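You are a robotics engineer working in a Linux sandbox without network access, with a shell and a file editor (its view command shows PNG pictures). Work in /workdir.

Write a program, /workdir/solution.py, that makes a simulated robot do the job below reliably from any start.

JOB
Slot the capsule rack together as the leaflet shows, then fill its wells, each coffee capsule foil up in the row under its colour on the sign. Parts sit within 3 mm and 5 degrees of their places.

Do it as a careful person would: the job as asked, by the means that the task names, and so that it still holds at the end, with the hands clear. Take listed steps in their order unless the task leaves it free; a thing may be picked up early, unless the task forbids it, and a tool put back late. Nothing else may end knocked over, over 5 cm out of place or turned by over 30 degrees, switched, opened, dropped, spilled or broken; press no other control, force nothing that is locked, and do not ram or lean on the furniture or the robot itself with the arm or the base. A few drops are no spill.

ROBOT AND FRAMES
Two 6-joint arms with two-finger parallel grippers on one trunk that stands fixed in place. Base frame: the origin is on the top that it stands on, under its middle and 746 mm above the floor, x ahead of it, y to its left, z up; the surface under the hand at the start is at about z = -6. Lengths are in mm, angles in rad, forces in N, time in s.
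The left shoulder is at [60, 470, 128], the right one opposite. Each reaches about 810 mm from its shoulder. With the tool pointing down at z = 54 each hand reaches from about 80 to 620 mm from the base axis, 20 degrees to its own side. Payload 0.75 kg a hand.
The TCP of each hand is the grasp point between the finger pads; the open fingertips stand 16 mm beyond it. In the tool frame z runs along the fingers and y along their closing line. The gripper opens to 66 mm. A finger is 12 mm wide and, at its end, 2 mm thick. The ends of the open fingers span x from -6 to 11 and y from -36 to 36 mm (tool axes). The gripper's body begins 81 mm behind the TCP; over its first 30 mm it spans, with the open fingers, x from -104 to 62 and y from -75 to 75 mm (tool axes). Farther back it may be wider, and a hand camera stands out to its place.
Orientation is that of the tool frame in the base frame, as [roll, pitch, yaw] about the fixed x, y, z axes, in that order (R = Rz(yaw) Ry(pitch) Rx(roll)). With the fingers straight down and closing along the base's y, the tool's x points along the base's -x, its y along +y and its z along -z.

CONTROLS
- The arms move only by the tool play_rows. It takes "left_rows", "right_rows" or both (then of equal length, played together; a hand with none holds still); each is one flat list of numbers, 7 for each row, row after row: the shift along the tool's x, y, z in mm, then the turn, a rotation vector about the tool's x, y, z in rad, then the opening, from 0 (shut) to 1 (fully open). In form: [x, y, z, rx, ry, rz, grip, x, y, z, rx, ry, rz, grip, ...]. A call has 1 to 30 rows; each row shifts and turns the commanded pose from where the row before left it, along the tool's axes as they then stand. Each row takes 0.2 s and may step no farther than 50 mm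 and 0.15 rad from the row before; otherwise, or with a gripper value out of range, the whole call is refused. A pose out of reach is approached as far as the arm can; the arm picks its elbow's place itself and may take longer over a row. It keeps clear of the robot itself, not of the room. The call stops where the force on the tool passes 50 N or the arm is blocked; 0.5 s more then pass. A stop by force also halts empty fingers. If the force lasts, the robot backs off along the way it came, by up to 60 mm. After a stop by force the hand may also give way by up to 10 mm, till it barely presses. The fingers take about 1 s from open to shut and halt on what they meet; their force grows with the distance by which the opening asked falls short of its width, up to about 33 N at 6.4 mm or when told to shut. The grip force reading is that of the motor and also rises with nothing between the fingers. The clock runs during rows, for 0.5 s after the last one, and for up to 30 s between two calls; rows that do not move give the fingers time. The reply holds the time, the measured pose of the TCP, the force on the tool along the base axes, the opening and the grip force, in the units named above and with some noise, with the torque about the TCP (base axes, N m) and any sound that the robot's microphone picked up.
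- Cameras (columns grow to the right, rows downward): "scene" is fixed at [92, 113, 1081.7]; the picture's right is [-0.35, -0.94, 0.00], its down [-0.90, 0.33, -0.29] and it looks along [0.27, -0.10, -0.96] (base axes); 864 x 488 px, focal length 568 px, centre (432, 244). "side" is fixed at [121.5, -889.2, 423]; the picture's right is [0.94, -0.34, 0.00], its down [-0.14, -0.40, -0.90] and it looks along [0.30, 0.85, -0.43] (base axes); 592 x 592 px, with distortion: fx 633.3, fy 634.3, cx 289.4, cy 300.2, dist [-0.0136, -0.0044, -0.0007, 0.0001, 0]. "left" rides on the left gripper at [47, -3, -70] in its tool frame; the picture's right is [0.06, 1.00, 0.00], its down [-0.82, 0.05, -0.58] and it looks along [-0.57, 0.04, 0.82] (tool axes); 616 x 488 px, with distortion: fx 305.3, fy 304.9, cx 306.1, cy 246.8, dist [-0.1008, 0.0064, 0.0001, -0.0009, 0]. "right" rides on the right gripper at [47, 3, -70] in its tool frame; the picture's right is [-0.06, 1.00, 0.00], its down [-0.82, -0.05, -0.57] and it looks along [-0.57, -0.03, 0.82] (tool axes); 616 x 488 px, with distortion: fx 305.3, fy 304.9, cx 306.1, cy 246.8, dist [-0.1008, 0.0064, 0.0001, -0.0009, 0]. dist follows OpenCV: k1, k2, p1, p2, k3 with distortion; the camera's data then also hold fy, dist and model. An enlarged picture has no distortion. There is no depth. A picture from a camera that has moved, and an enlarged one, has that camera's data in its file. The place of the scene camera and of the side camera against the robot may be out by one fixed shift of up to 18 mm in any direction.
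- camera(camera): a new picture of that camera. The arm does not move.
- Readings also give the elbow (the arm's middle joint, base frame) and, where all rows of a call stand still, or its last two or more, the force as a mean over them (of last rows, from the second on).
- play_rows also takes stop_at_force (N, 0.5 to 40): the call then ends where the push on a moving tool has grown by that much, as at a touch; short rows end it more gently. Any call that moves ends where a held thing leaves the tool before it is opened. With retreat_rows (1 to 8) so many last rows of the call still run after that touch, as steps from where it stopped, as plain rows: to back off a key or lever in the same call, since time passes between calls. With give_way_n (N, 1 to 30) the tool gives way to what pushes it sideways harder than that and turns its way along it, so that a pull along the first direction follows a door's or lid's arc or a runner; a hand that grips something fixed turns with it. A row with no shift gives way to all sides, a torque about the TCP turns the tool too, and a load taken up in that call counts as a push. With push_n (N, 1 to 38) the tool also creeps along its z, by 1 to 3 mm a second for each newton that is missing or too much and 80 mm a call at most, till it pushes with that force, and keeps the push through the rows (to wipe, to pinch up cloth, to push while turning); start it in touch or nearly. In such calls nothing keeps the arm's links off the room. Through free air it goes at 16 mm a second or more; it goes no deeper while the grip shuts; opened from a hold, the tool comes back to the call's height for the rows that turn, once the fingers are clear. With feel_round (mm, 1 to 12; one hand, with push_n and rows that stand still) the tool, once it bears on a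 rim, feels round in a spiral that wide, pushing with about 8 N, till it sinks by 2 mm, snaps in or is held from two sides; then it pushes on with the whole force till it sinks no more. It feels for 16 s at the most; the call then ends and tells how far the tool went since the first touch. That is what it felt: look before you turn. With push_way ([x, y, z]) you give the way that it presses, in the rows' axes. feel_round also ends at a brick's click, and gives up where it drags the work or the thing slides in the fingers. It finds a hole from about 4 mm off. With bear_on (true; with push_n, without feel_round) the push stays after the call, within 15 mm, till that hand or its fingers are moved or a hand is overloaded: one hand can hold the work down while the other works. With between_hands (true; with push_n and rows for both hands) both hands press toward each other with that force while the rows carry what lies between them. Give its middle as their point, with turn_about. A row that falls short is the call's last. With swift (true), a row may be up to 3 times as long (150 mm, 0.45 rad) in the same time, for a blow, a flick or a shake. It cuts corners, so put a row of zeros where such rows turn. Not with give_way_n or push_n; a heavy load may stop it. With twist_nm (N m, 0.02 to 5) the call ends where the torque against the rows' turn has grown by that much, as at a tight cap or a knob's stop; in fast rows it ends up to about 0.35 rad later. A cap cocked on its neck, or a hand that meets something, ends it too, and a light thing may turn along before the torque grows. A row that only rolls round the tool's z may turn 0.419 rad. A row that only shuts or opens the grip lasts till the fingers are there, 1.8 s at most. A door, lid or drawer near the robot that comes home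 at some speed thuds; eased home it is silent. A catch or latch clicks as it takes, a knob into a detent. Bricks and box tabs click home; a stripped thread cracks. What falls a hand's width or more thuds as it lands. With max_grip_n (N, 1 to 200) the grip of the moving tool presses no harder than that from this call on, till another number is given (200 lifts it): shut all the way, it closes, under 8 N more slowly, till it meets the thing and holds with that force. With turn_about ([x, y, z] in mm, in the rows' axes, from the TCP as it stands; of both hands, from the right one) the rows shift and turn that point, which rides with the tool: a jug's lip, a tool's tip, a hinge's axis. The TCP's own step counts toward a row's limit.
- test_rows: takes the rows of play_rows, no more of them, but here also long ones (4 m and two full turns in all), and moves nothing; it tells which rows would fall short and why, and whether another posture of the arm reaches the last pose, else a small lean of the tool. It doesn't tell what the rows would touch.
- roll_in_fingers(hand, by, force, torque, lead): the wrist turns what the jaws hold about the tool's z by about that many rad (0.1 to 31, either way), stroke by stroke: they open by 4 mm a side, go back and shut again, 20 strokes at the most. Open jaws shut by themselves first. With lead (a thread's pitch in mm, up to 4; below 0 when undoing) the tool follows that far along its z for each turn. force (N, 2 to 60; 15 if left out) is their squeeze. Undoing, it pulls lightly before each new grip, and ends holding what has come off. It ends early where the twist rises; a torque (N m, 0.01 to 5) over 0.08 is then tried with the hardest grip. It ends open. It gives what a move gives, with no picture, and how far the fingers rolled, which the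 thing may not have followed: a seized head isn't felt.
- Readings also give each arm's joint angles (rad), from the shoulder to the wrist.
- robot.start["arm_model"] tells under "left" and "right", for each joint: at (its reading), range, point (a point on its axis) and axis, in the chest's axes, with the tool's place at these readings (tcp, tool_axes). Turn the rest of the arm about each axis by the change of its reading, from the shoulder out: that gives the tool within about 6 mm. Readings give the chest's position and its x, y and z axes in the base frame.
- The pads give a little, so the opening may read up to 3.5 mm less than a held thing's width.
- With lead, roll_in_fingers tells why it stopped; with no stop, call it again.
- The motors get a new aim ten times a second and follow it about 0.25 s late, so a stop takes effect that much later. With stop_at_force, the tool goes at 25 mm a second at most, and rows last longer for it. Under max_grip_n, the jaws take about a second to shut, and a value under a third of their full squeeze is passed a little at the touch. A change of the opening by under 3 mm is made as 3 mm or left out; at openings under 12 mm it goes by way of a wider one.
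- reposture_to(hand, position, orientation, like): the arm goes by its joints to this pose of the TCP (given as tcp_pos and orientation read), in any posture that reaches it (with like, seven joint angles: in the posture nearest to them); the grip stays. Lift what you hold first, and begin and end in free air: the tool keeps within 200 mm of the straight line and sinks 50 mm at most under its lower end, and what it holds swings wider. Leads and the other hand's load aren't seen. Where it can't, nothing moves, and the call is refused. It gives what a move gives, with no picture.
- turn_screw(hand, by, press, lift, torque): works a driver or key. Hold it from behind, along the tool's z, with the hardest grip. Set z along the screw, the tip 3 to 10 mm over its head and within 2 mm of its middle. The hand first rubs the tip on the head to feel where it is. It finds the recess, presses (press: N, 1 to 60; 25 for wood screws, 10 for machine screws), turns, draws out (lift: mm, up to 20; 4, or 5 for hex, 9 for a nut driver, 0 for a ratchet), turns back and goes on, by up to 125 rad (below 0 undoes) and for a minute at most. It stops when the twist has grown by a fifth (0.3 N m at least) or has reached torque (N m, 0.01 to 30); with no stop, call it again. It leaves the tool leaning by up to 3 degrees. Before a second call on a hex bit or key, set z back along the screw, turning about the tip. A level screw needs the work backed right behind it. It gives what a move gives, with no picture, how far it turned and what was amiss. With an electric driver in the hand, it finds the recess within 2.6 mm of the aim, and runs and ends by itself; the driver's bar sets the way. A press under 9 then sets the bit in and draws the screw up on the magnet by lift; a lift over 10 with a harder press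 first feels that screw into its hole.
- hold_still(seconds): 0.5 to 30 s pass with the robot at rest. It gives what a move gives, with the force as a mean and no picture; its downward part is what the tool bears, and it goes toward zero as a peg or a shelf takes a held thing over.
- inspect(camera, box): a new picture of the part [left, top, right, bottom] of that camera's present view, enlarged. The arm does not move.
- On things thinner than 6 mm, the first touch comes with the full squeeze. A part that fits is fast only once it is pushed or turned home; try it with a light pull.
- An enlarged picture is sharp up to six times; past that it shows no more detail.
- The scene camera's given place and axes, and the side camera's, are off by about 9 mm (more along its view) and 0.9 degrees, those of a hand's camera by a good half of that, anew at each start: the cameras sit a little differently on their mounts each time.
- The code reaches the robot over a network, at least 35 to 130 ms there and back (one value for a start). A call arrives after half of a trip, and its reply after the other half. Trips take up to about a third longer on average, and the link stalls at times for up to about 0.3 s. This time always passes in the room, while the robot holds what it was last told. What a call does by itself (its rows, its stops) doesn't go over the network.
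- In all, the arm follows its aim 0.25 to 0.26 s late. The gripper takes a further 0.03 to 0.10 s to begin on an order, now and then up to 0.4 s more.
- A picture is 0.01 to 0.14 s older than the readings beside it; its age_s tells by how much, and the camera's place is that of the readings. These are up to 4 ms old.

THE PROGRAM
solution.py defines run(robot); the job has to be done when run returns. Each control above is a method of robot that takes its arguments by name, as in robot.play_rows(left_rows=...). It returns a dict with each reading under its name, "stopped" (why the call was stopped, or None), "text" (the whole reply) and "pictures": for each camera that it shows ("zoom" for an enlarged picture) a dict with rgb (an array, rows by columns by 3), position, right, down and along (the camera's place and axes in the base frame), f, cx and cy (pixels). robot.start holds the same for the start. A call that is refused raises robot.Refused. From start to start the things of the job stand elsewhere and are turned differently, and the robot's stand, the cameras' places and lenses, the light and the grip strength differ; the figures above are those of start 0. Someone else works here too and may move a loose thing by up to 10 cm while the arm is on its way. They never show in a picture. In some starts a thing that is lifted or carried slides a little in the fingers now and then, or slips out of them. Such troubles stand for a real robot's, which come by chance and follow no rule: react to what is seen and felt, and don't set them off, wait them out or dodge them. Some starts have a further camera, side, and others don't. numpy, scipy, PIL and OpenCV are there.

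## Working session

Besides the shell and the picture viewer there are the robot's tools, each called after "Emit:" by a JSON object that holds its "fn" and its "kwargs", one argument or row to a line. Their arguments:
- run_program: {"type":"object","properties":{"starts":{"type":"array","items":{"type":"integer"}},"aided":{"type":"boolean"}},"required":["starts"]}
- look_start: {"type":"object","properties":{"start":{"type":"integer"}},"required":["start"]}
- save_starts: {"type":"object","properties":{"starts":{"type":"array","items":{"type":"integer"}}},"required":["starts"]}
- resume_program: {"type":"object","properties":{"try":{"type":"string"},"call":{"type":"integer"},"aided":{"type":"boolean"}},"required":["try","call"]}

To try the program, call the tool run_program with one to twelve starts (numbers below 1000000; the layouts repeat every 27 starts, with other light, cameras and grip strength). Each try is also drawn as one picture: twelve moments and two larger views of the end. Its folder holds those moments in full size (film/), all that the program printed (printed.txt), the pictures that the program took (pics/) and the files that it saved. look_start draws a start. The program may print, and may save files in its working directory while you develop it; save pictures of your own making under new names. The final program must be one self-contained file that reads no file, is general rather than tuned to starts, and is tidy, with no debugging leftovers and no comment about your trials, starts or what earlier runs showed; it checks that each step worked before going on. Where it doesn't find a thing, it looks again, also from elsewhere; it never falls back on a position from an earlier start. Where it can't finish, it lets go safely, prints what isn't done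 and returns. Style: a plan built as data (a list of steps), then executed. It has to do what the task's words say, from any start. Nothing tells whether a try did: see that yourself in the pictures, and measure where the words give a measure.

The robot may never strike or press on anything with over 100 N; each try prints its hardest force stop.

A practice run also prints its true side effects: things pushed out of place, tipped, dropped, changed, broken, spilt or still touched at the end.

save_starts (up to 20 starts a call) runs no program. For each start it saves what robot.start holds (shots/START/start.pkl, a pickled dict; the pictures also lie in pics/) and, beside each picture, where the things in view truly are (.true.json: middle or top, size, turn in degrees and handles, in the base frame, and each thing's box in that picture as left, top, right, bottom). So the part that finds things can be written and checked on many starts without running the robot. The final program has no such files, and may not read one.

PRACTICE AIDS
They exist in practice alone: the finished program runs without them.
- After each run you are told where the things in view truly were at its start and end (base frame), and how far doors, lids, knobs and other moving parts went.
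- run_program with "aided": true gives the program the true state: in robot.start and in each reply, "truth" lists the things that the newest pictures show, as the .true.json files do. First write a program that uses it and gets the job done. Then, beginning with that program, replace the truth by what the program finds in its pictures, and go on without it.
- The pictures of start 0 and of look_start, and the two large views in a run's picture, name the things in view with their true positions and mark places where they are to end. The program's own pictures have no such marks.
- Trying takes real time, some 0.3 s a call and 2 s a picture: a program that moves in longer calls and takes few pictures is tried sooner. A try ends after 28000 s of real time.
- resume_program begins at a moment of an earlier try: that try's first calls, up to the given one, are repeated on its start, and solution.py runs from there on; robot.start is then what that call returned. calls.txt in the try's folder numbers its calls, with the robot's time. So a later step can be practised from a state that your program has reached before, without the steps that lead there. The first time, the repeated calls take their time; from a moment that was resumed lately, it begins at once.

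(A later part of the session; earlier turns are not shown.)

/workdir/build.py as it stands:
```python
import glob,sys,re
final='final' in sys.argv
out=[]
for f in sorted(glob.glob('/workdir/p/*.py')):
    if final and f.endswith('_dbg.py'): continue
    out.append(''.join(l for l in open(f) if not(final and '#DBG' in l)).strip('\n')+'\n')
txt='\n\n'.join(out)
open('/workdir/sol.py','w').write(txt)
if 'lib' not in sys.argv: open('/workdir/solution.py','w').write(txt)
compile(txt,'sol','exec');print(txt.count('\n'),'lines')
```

```bash
cd /workdir && cat p/c_belief.py p/d_vision.py
```

```text
# ------------------------------------------------------------------------------------ belief

class Node:
    """A frame whose pose T on its parent (None: the robot's base) is estimated."""

    def __init__(self, name, parent, T, shape=None):
        self.name, self.parent, self.T, self.shape = name, parent, T, shape
        self.block, self.sharpest = None, 0
        self.colour, self.seat, self.guides, self.setbacks = None, None, [], 0

    def pose(self):
        return self.T if self.parent is None else self.parent.pose() @ self.T

    def lineage(self):
        """The node and all that bear it."""
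        return [self] + (self.parent.lineage() if self.parent else [])

    def sensitivity(self):
        return np.eye(6)

    def correct(self, step):
        self.T = self.T @ exp6(step)

    def way_back(self):
        """A function that gives the step back to the present estimate."""
        return lambda T=self.T: log6(inv(self.T) @ T)


class Joints(Node):
    """The tool's pose as the joints give it; what is estimated is the offset of each reading."""

    def __init__(self, hand, base):
        super().__init__(hand, base, I4)
        self.reading, self.offset = np.zeros(6), np.zeros(6)

    def read(self, reading):
        self.reading = reading
        self.T = forward(self.name, reading + self.offset)

    def sensitivity(self):
        return jacobian(self.name, self.reading + self.offset)

    def correct(self, step):
        self.offset = self.offset + step
        self.read(self.reading)

    def way_back(self):
        return lambda offset=self.offset: offset - self.offset


class Belief:
    """An extended Kalman filter over a tree of frames."""
    NOISE = spread(0.1, 0.001)

    def __init__(self):
        self.nodes, self.P = [], np.zeros((0, 0))
        self.pending = None

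    def add(self, node, covariance):
        """Enters a node, or forgets all that was known of it."""
        if node.block is None:
            node.block = slice(len(self.P), len(self.P) + 6)
            self.nodes.append(node)
            self.P = block_diag(self.P, covariance)
        self.P[node.block] = self.P[:, node.block] = 0
        self.loosen(node, covariance)
        return node

    def loosen(self, node, covariance):
        self.P[node.block, node.block] += covariance

    def fade(self, node, kept, covariance):
        """Lets a small error drift toward a new one of this covariance."""
        node.T = exp6(kept * log6(node.T))
        if self.pending is not None:
            self.pending[node.block] *= kept
        self.P[node.block] *= kept
        self.P[:, node.block] *= kept
        self.loosen(node, (1 - kept ** 2) * covariance)

    def chain(self, node):
        T, J = I4, np.zeros((6, len(self.P)))
        while node is not None:
            J[:, node.block] = adjoint(inv(T)) @ node.sensitivity()
            T, node = node.T @ T, node.parent
        return T, J

    def relative(self, frame, node):
        """The pose of a node in another's frame, and its derivative by the state."""
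        (A, Ja), (B, Jb) = self.chain(frame), self.chain(node)
        T = inv(A) @ B
        return T, Jb - adjoint(inv(T)) @ Ja

    def expect(self, frame, node):
        T, J = self.relative(frame, node)
        return T, J @ self.P @ J.T + self.NOISE

    def attach(self, node, parent):
        """From now on the node moves with this parent."""
        node.T, J = self.relative(parent, node)
        node.parent = parent
        self.P[node.block] = J @ self.P
        self.P[:, node.block] = self.P @ J.T

    def relabel(self, node, T):
        """From now on the node's frame is the one that lies at T in its present one."""
        node.T, change = node.T @ T, adjoint(inv(T))
        self.P[node.block] = change @ self.P[node.block]
        self.P[:, node.block] = self.P[:, node.block] @ change.T

    def update(self, frame, node, T, information, pull=np.zeros(6)):
        """Takes in a measurement, given by the curvature and the slope of its likelihood at T."""
        expected, J = self.relative(frame, node)
        cross = self.P @ J.T
        gain = cross @ np.linalg.inv(np.eye(6) + information @ (J @ cross + self.NOISE))
        self.P -= gain @ information @ cross.T
        self.P = (self.P + self.P.T) / 2
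        if self.pending is None:
            self.correct(gain @ (information @ log6(inv(expected) @ T) + pull))
        else:
            self.pending += gain @ (information @ (log6(inv(expected) @ T) - J @ self.pending) + pull)

    def correct(self, step):
        self.pending = None
        for node in self.nodes:
            node.correct(step[node.block])

    def keep(self):
        """A function that brings back the present belief."""
        P, states = self.P.copy(), [dict(vars(node)) for node in self.nodes]

        def bring_back():
            self.P = P.copy()
            for node, state in zip(self.nodes, states):
                vars(node).update(state)
        return bring_back

    def bookmark(self):
        """A function that goes back to the present belief. The corrections then pend, so that
        the filter stays linearised about the better estimate that it has come to meanwhile."""
        P, ways = self.P.copy(), [node.way_back() for node in self.nodes]

        def rewind():
            self.P, self.pending = P, np.concatenate([way() for way in ways])
        return rewind
# ------------------------------------------------------------------------------------ vision

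HUES = {"purple": 293, "orange": 31, "teal": 168}


def tint(image, colour, within=38):
    """The saturation of the pixels that have this hue, and zero for the others."""
    hue, saturation, value = cv2.split(cv2.cvtColor(image / 255, cv2.COLOR_RGB2HSV))
    return saturation * (abs((hue - HUES[colour] + 180) % 360 - 180) < within) * (value > 0.1)


def edge_maps(image):
    """How much each pixel looks like an edge, for eight directions of the edge's normal."""
    gx, gy = cv2.Sobel(image, -1, 1, 0, scale=1 / 8), cv2.Sobel(image, -1, 0, 1, scale=1 / 8)
    total = np.ones((1, 3), np.float32)
    a, b = cv2.transform(gx * gx - gy * gy, total), cv2.transform(2 * gx * gy, total)
    power = cv2.magnitude(a, b) + 1e-6
    slope = np.sqrt(power)
    strength = 255 * power / (cv2.dilate(power, np.ones((5, 5))) + 36) * slope / (slope + 8)
    a, b, maps = a / power, b / power, []
    for angle in np.arange(8) * np.pi / 4:
        match = np.maximum(cv2.addWeighted(a, np.cos(angle), b, np.sin(angle), 0), 0)
        maps.append((strength * match * match * match).astype(np.uint8))
    return maps


def widened(maps, size):
    maps = np.stack([cv2.blur(cv2.dilate(m, np.ones((size, size))), (size, size)) for m in maps])
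    maps[:, [0, -1]] = maps[:, :, [0, -1]] = 0
    return maps


def direction_index(normals):
    return np.round(np.arctan2(normals[:, 1], normals[:, 0]) * 8 / np.pi).astype(int) % 8


def balance(normals):
    """Weights that give the few edges across a long part as much say as the many along it."""
    weights = (normals @ np.linalg.inv(normals.T @ normals / len(normals) + 0.1 * np.eye(2)) * normals).sum(1)
    return weights / weights.sum()


def sample_edges(edges, counts):
    """Points spread over the edges, with the direction and the number of the edge of each."""
    counts = np.diff(np.round(np.cumsum(counts)), prepend=0).astype(int)
    which = np.repeat(np.arange(len(edges)), counts)
    share = (np.arange(len(which)) - (np.cumsum(counts) - counts)[which] + 0.5) / counts[which]
    along = edges[which, 1] - edges[which, 0]
    return edges[which, 0] + along * share[:, None], unit(along), which


def in_sight(eye, points, solids):
    """Which points no solid, given with its pose, hides from the eye."""
    clear = np.ones(len(points), bool)
    for T, shape in solids:
        back = inv(T)
        clear &= ~shape.hides(apply(back, eye), apply(back, points), 0.4)
    return clear


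def first_hits(eye, points, solids):
    """Where the rays from the eye to these points end: at the first solid, or else at the points."""
    rays, reach = points - eye + 1e-9, np.ones(len(points))
    for T, shape in solids:
        enter, leave = shape.crossing(apply(inv(T), eye), rays @ T[:3, :3], 0)
        reach = np.minimum(reach, np.where(enter < leave, enter, 1).min(1))
    return eye + rays * reach[:, None]


class Fit:
    """A shape's pose in a camera's frame, and how well it is held. `support` is the share that matches of the
    `points` on its visible edges; `score` is that share among the `count` of them that aren't in the dark."""

    def __init__(self, T, information=np.zeros((6, 6)), pull=np.zeros(6), support=0.0, points=0, lit=1.0):
        self.T, self.information, self.pull, self.surprise = T, information, pull, 0.0
        self.support, self.points, self.score, self.count = support, points, support / lit, int(lit * points)

    @property
    def evidence(self):
        """About the logarithm of its likelihood; many points tell little more than a hundred."""
        return 36 * self.count / (self.count + 120) * (self.score - 0.45) - min(self.surprise, 80) / 4


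class Picture:
    """An undistorted picture; all poses and points are in its camera's frame."""
    FEWEST_POINTS = 14

    def __init__(self, camera, data):
        self.camera, self.f = camera, data["f"]
        self.centre = np.array([data["cx"], data["cy"]])
        self.image = cv2.GaussianBlur(np.asarray(data["rgb"], np.float32), (0, 0), 0.7)
        self.size = np.array(self.image.shape[1::-1])
        self.maps, self.new = {}, None

    def pixels(self, points):
        return points[..., :2] / np.maximum(points[..., 2:], 20) * self.f + self.centre

    def frames(self, points):
        u = self.pixels(points)
        return (points[..., Z] > 25) & ((u > 4) & (u < self.size - 4)).all(-1)

    def colours(self, pixels):
        return cv2.remap(self.image, (pixels - 0.5).astype(np.float32), None, cv2.INTER_LINEAR,
                         borderMode=cv2.BORDER_REPLICATE)

    def flavour(self, points):
        """The name of the colour at these points, or None if it is none of the three."""
        colours = self.colours(self.pixels(points)[None])
        return next((colour for colour in HUES if np.median(tint(colours, colour, 49)) > 0.2), None)

    def edge_map(self, size):
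        if not self.maps:
            self.maps[0] = edge_maps(cv2.GaussianBlur(self.image, (0, 0), 0.8))
        if size not in self.maps:
            self.maps[size] = widened(self.maps[0], size)
        return self.maps[size]

    def visible(self, shape, T, solids, step, nearness=1.0):
        """Points on the shape's edges that the picture shows, about so many pixels apart.
        The solids hide them as if they stood at this share of their distance."""
        eye = inv(T)[:3, 3]
        edges = shape.edges_from(eye)
        ends = self.pixels(apply(T, edges))
        lengths = np.minimum(norm(ends[:, 1] - ends[:, 0], axis=1), 1200)
        points, along, which = sample_edges(edges, lengths / np.clip(lengths.sum() / 60, 1.5, step))
        keep = self.frames(apply(T, points))
        keep[keep] = ~shape.hides(eye, points[keep], -0.08)
        if keep.any():
            keep[keep] = in_sight(np.zeros(3), nearness * apply(T, points[keep]), solids)
        return points[keep], along[keep], which[keep]

    def explain(self, solids, earlier=None):
        """Notes what isn't new: the edges of these known solids, and all that looks as in an earlier picture."""
        self.new = np.ones(self.image.shape[:2], np.uint8)
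        if earlier is not None:
            ratio = np.log((self.image + 20) / (earlier + 20))
            self.new = cv2.dilate(np.uint8(norm(ratio - np.median(ratio, (0, 1)), axis=2) > 0.2), np.ones((5, 5)))
        for T, shape in solids:
            points = apply(T, self.visible(shape, T, [other for other in solids if other[0] is not T], 2)[0])
            for pixel, depth in zip(self.pixels(points).astype(int).tolist(), points[:, Z]):
                cv2.circle(self.new, pixel, max(2, round(1.3 * self.f / depth)), 0, cv2.FILLED)

    def is_new(self, points):
        u, v = np.moveaxis(self.pixels(points).astype(int).clip(0, self.size - 1), -1, 0)
        return self.new[v, u]

    def linearise(self, T, points, along):
        """Pixels and normals of edge points, and how the pixels move with the pose."""
        seen = apply(T, points)
        A = (T[:2, :3] - seen[:, :2, None] / seen[:, 2:, None] * T[2, :3]) * self.f / seen[:, 2:, None]
        normals = unit(np.einsum("nij,nj->ni", A, along))[:, ::-1] * [-1, 1]
        return self.pixels(seen), normals, np.concatenate([A, np.cross(points[:, None], A)], 2)

    def search(self, T, covariance, points, along):
        """Likely poses around T, by a random search on ever sharper edge maps."""
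        random = np.random.default_rng(0)
        some = random.permutation(len(points))[:160]
        points = points[some]
        _, normals, J = self.linearise(T, points, along[some])
        root = np.linalg.cholesky(covariance)
        across = np.einsum("ni,nij->nj", normals, J) @ root
        metric = across.T @ across / len(points)
        doubt = np.sqrt(np.trace(metric))
        if doubt < 1.2:
            return [T]
        count, blur = int(np.clip(100 * doubt, 400, 2000)), max(doubt / 4, 1.5)
        draws = np.vstack([np.zeros(6), 1.2 * random.normal(size=(count, 6))])
        index, weights = direction_index(normals), balance(normals).astype(np.float32) / 255
        homogeneous = np.c_[points, np.ones(len(points))].T.astype(np.float32)
        lens = np.array([[self.f, 0, self.centre[0], 0], [0, self.f, self.centre[1], 0], [0, 0, 1, 0]]) @ T
        while True:
            seen = ((lens @ exp6(draws @ root.T)).astype(np.float32).reshape(-1, 4) @ homogeneous)
            u, v = ((seen[k::3] / np.maximum(seen[2::3], 20)).astype(int).clip(0, self.size[k] - 1) for k in (0, 1))
            scores = self.edge_map(2 * int(blur) + 1)[index, v, u] @ weights - 0.002 * (draws ** 2).sum(1)
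            rest, best = draws[np.argsort(-scores)[:400]], []
            while len(rest) and len(best) < 20:
                best.append(rest[0])
                rest = rest[((rest - rest[0]) @ metric * (rest - rest[0])).sum(1) > 0.75 * blur ** 2]
            best = np.array(best)
            if blur <= 1.5:
                return list(T @ exp6(best[:2 if doubt < 4 else 6] @ root.T))
            scatter = np.linalg.cholesky(np.linalg.inv(metric / (0.45 * blur) ** 2 + 2 * np.eye(6)))
            parents = best[(random.random(count) ** 2 * len(best)).astype(int)]
            draws = np.vstack([best, parents + random.normal(size=(count, 6)) @ scatter.T])
            blur = max(0.6 * blur, 1.5)

    def nearest_edges(self, pixels, normals, reach):
        """For each point: how far along its normal the picture has an edge, how clear that is, and how well lit."""
        steps = np.arange(-int(2 * reach) - 4, int(2 * reach) + 5)
        line = pixels[:, None] + normals[:, None] * steps[:, None]
        profile = sum(self.colours(line + side * normals[:, None, ::-1] * [-1, 1]) for side in (-1.5, 0, 1.5)) / 3
        slope = norm(profile[:, 2:] - profile[:, :-2], axis=2) / 2
        a, b, c = slope[:, :-2], slope[:, 1:-1], slope[:, 2:]
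        where = steps[2:-2] + np.clip(0.5 * (a - c) / np.minimum(a + c - 2 * b, -1e-6), -1, 1)
        clarity = ((b >= a) & (b > c)) * b * b / (b * b + 25)
        best = np.arange(len(b)), np.argmax(clarity * b ** 0.25 * np.exp(-0.5 * (where / reach) ** 2), 1)
        return where[best], clarity[best], 1 - 200 / (profile.max((1, 2)) ** 2 + 220)

    def refine(self, shape, T, expected, covariance, solids):
        """Pulls the shape's edges onto those in the picture."""
        prior = np.linalg.inv(covariance)
        for reaches in ((2.5, 2, 1.5), (1, 0.7, 0.7)):
            nearness = length_of(expected) / length_of(T) if shape is CAPSULE else 1.0
            points, along, which = self.visible(shape, T, solids, 6, nearness)
            if len(points) < self.FEWEST_POINTS:
                return Fit(T)
            variance = None
            for reach in reaches:
                pixels, normals, J = self.linearise(T, points, along)
                J = np.einsum("ni,nij->nj", normals, J)
                if variance is None:
                    variance = edge_variance(pixels, normals, which, norm(J[:, :3], axis=1))
                gaps, clarity, lit = self.nearest_edges(pixels, normals, reach)
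                step, strayed = np.zeros(6), log6(inv(expected) @ T)
                for _ in range(3):
                    weighted = J.T * (clarity / variance / (1 + ((gaps - J @ step) / reach) ** 2) ** 2)
                    step = np.linalg.solve(weighted @ J + prior, weighted @ gaps - prior @ strayed)
                T, gaps = T @ exp6(step), gaps - J @ step
        matched, weights = clarity * np.exp(-0.5 * (gaps / 0.8) ** 2), balance(normals)
        return Fit(T, weighted @ J, weighted @ gaps, weights @ matched, len(points), weights @ np.maximum(lit, matched))

    def fit(self, shape, expected, covariance, solids=()):
        """The best match near the expected pose; a wide search goes on from each better match that it finds."""
        def merit(fit):
            strayed = log6(inv(expected) @ fit.T)
            return fit.support - min(strayed @ np.linalg.solve(covariance, strayed), 15) / 100

        best = Fit(expected)
        for share in (1, 0.4, 0.4):
            points, along, _ = self.visible(shape, best.T, solids, 8)
            starts = self.search(best.T, share * covariance, points, along) if len(points) >= self.FEWEST_POINTS else []
            fits = [best] + [self.refine(shape, T, expected, covariance, solids) for T in starts]
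            best = max(fits, key=merit)
            if len(starts) < 3 or best.support < fits[0].support + 0.02:
                break
        return best


def edge_variance(pixels, normals, which, scale):
    """The points of one edge share its error, and edges that nearly coincide can't be told apart."""
    i, j = cKDTree(pixels).query_pairs(5, output_type="ndarray").T
    twin = ((abs(which[i] - which[j]) > 1) & (abs((normals[i] * normals[j]).sum(1)) > 0.97)
            & (abs(((pixels[i] - pixels[j]) * normals[i]).sum(1)) < 3))
    shared = 0.12 ** 2 + (0.1 * scale) ** 2
    shared[np.r_[i[twin], j[twin]]] += 0.6 ** 2
    return 0.3 ** 2 + np.bincount(which)[which] * shared


class TopView:
    """A picture redrawn as a map of the table, for finding things anywhere on it that aren't known yet."""
    CELL = 2.5
    XS, YS = np.arange(-100, 800, CELL), np.arange(-700, 700, CELL)

    def __init__(self, picture, height):
        camera = picture.camera.pose()
        self.eye, self.height = camera[:3, 3], height
        ground = np.stack(np.broadcast_arrays(self.XS, self.YS[:, None], height), -1)
        seen = apply(inv(camera), ground)
        self.image, self.shown = picture.colours(picture.pixels(seen)), picture.frames(seen)
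        self.maps = widened(edge_maps(self.image) * picture.is_new(seen), 3) * self.shown

    @staticmethod
    def peaks(scores, count, apart):
        for _ in range(count):
            i, j = np.unravel_index(scores.argmax(), scores.shape)
            if scores[i, j] > 0:
                yield i, j
            scores[max(i - apart, 0):i + apart + 1, max(j - apart, 0):j + apart + 1] = 0

    def blobs(self, colour):
        """Places of spots of this colour that are as large as a capsule, the clearest first."""
        weight = tint(self.image, colour) ** 2 * self.shown
        scores = cv2.GaussianBlur(weight, (0, 0), 5) - 1.5 * cv2.GaussianBlur(weight, (0, 0), 12) - 0.015
        spots = [np.array([self.XS[j], self.YS[i], self.height]) for i, j in self.peaks(scores, 20, 10)]
        return [shift(*p + (self.eye - p) * 14 / (self.eye - p)[Z]) for p in spots]

    def scan(self, shape, rest, yaws, count):
        """The likeliest poses of a shape that lies on the table in the pose `rest`, at any yaw."""
        lengths = norm(shape.edges[:, 1] - shape.edges[:, 0], axis=1)
        points, along, _ = sample_edges(shape.edges, lengths / 3)
        top = ~shape.hides(apply(inv(rest), [0, 0, 1e6]), points + rest[2, :3], 0.3) & (abs(along @ rest[2, :3]) < 0.5)
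        some = np.flatnonzero(top)[::1 + top.sum() // 90]
        xs, ys = self.XS[40:-40:2], self.YS[30:-30:2]
        best, best_yaw = np.zeros((2, len(ys), len(xs)))
        for yaw in yaws:
            T = turn(Z, yaw) @ rest
            total = np.zeros(best.shape, np.uint16)
            for p, k in zip(apply(T, points[some]), direction_index(along[some] @ T[:3, :3].T)):
                scale = (self.eye[Z] - self.height) / (self.eye[Z] - self.height - p[Z])
                columns, rows = (np.round((e + (grid + a - e) * scale - cells[0]) / self.CELL).astype(int)
                                 for e, grid, a, cells in zip(self.eye, (xs, ys), p, (self.XS, self.YS)))
                total += self.maps[(k + 4) % 8].take(rows, 0, mode="clip").take(columns, 1, mode="clip")
            best_yaw[total > best] = yaw
            best = np.maximum(best, total)
        return [shift(xs[j], ys[i], self.height) @ turn(Z, best_yaw[i, j]) @ rest for i, j in self.peaks(best, count, 4)]
```

```bash
cd /workdir && grep -h "leaflet" runs/02[1237]_*/log.txt | awk '{print $3}' | sort -n | head -8 | tr '\n' ' '; echo; python build.py final lib; awk '{ if (length($0) > 120) n++; if (length($0) > 130) m++ } END {print n, m}' sol.py; awk 'length($0) > 120 {print FILENAME": "length($0)": "$0}' p/[a-i]*.py | grep -v "#DBG" | cut -c1-200; python -m pyflakes sol.py 2>&1 | head; python build.py lib
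```

```text
0.87 0.88 0.88 0.89 0.89 0.89 0.90 0.90 
2260 lines
30 4
p/b_shapes.py: 121:                           ((0, 1), (0.4, 8), (0.85, 12), (1.35, 16), (1.8, 16), (2.7, 8), (np.pi, 1)) for k in range(n)])
p/b_shapes.py: 121:             edges += list(apply(turn(Z, towards + np.array([-half, half])), [[self.BASE, 0, -11.8], [self.NECK, 0, 11]]))
p/d_vision.py: 121:         return [shift(xs[j], ys[i], self.height) @ turn(Z, best_yaw[i, j]) @ rest for i, j in self.peaks(best, count, 4)]
p/e_arm.py: 125:         self.gains = np.array([[0, 0, 3, 0, 0], [-4, -3.5, 11, 1, -12], [-2, -1, 6, 0, -12]] + [[0, 0, 4, 0, -80]] * 3) / 1e3
p/e_arm.py: 124:         self.base = belief.add(Node(hand + " base", None, I4), at_shoulder @ spread(2.5, (0.005, 0.005, 0)) @ at_shoulder.T)
p/e_arm.py: 126:             rows += [[*log6(inv(a) @ b).tolist(), grip] for a, b in itertools.pairwise(exp6(np.linspace(0, step, parts + 1)))]
p/f_world.py: 123:         return picture.fit(thing.shape, expected, covariance + slack + thing.shape.vagueness(inv(expected)[:3, 3]), solids)
p/f_world.py: 127:         damping = np.linalg.inv(np.eye(6) + fit.information @ (noise + covariance * max(fit.surprise / self.STARTLING - 1, 0)))
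p/f_world.py: 127:         return Account(sum(fit.evidence for fit in fits.values()) - self.PROOF * len(movers), movers, fits, self.belief.keep())
p/f_world.py: 135:                         best = max(best, self.suppose([*last.movers, node], [sight, *last.fits]), key=lambda account: account.evidence)
p/f_world.py: 123:         return {thing: self.verdict([fit for sight, fit in best.fits.items() if sight[1] is thing]) for _, thing in sights}
p/f_world.py: 129:         scores = {thing: [fit.score for picture in pictures if (fit := self.match(picture, thing, spread(1.5, 0.01))).count > 35]
p/f_world.py: 126:         return first_hits(T[:3, 3] + (0, 0, 1e5), apply(T, points) - (0, 0, 500), self.supports())[:, Z] - self.ground.T[Z, 3]
p/f_world.py: 127:         shown = fit.count > 25 and fit.points / len(points) * picture.frames(apply(fit.T, thing.shape.points(30))).mean() > 0.4
p/f_world.py: 141:         return Trial(length * (fit.support - self.MATCH), fit.support, shift(*(eye - T)[:3, 3] + ray * (T - eye)[Z, 3] / ray[Z]) @ T, points)
p/f_world.py: 121:             return [T for face in faces for T in top.scan(shape, shift(z=-apply(face, shape.corners)[:, Z].min()) @ face,
p/f_world.py: 125:             trials = [self.trial(picture, thing, T) for T in places(thing.shape) if in_sight(top.eye, T[None, :3, 3], taken)]
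p/f_world.py: 124:             best = better(T for axis in (X, Y, Z) if (T := best.T @ turn(axis, np.pi))[Z, Z] > -0.7 or thing.shape is SHELF)
p/g_planner.py: 125:              @ shift(-2.5, 0, -17), width, cost + lean ** 2) for roll in rolls for yaw in yaws for lean in np.radians(leans)]
p/g_planner.py: 126:             for grasp in pinches((x, 0, -depth), width, range(-30, 31, 15), rolls=rolls, cost=abs(x) / 100 - depth / 2 + 0.5)]
p/g_planner.py: 121:         shifts = np.array([I4] + [shift(r * np.cos(a), r * np.sin(a)) for r in (4, 9) for a in np.arange(8) * np.pi / 4])
p/g_planner.py: 123:         gaps = self.clearance(arm, postures, arm.width, self.obstacles([part, *self.world.arms]), (part.T, part.shape), 12)
p/g_planner.py: 121:                                                    shift(*self.random.normal((0, 0, 60), 60, (scattered, 3)).T) @ tool]))
p/g_planner.py: 121:                    @ shift(z=uniform(*distances, count)) @ DOWN @ turn(Z, uniform(-np.pi, np.pi, count)) @ turn(X, -0.4))
p/g_planner.py: 133:             return self.gap(apply(a.T @ shift(z=[0, -25, -50]), hand), [(b.T, fingers(round(b.opening))[0]), (b.T, HAND_BODY)]).min()
p/h_skills.py: 124:             near = min([world.holder] + shelves, key=lambda t: norm(t.pose()[:2, 3] - SHOULDER[arm.hand][:2, 3] - (400, 0)))
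p/h_skills.py: 125:                     views.sort(key=lambda q: norm((np.array([arm.q, *chosen]) - q) * (2, 2, 2, 1.5, 1.5, 0.6), axis=1).min())
p/h_skills.py: 123:         near = [t for t in world.loose if t is not part and t.shape.distance((inv(t.pose()) @ planned)[None, :3, 3]) < 130]
p/h_skills.py: 134:         if world.measure(sights)[part] is False and not world.find_in_hand(part, sights + world.view(world.scene, [part], margin=80)):
p/h_skills.py: 123:         return max(norm(error[:2, 3]) / 3, self.proud(part) / 3, np.degrees(np.arccos(min(error[Z, Z], 1))) / 5) < lenience
python3.13: No module named pyflakes
2393 lines
```

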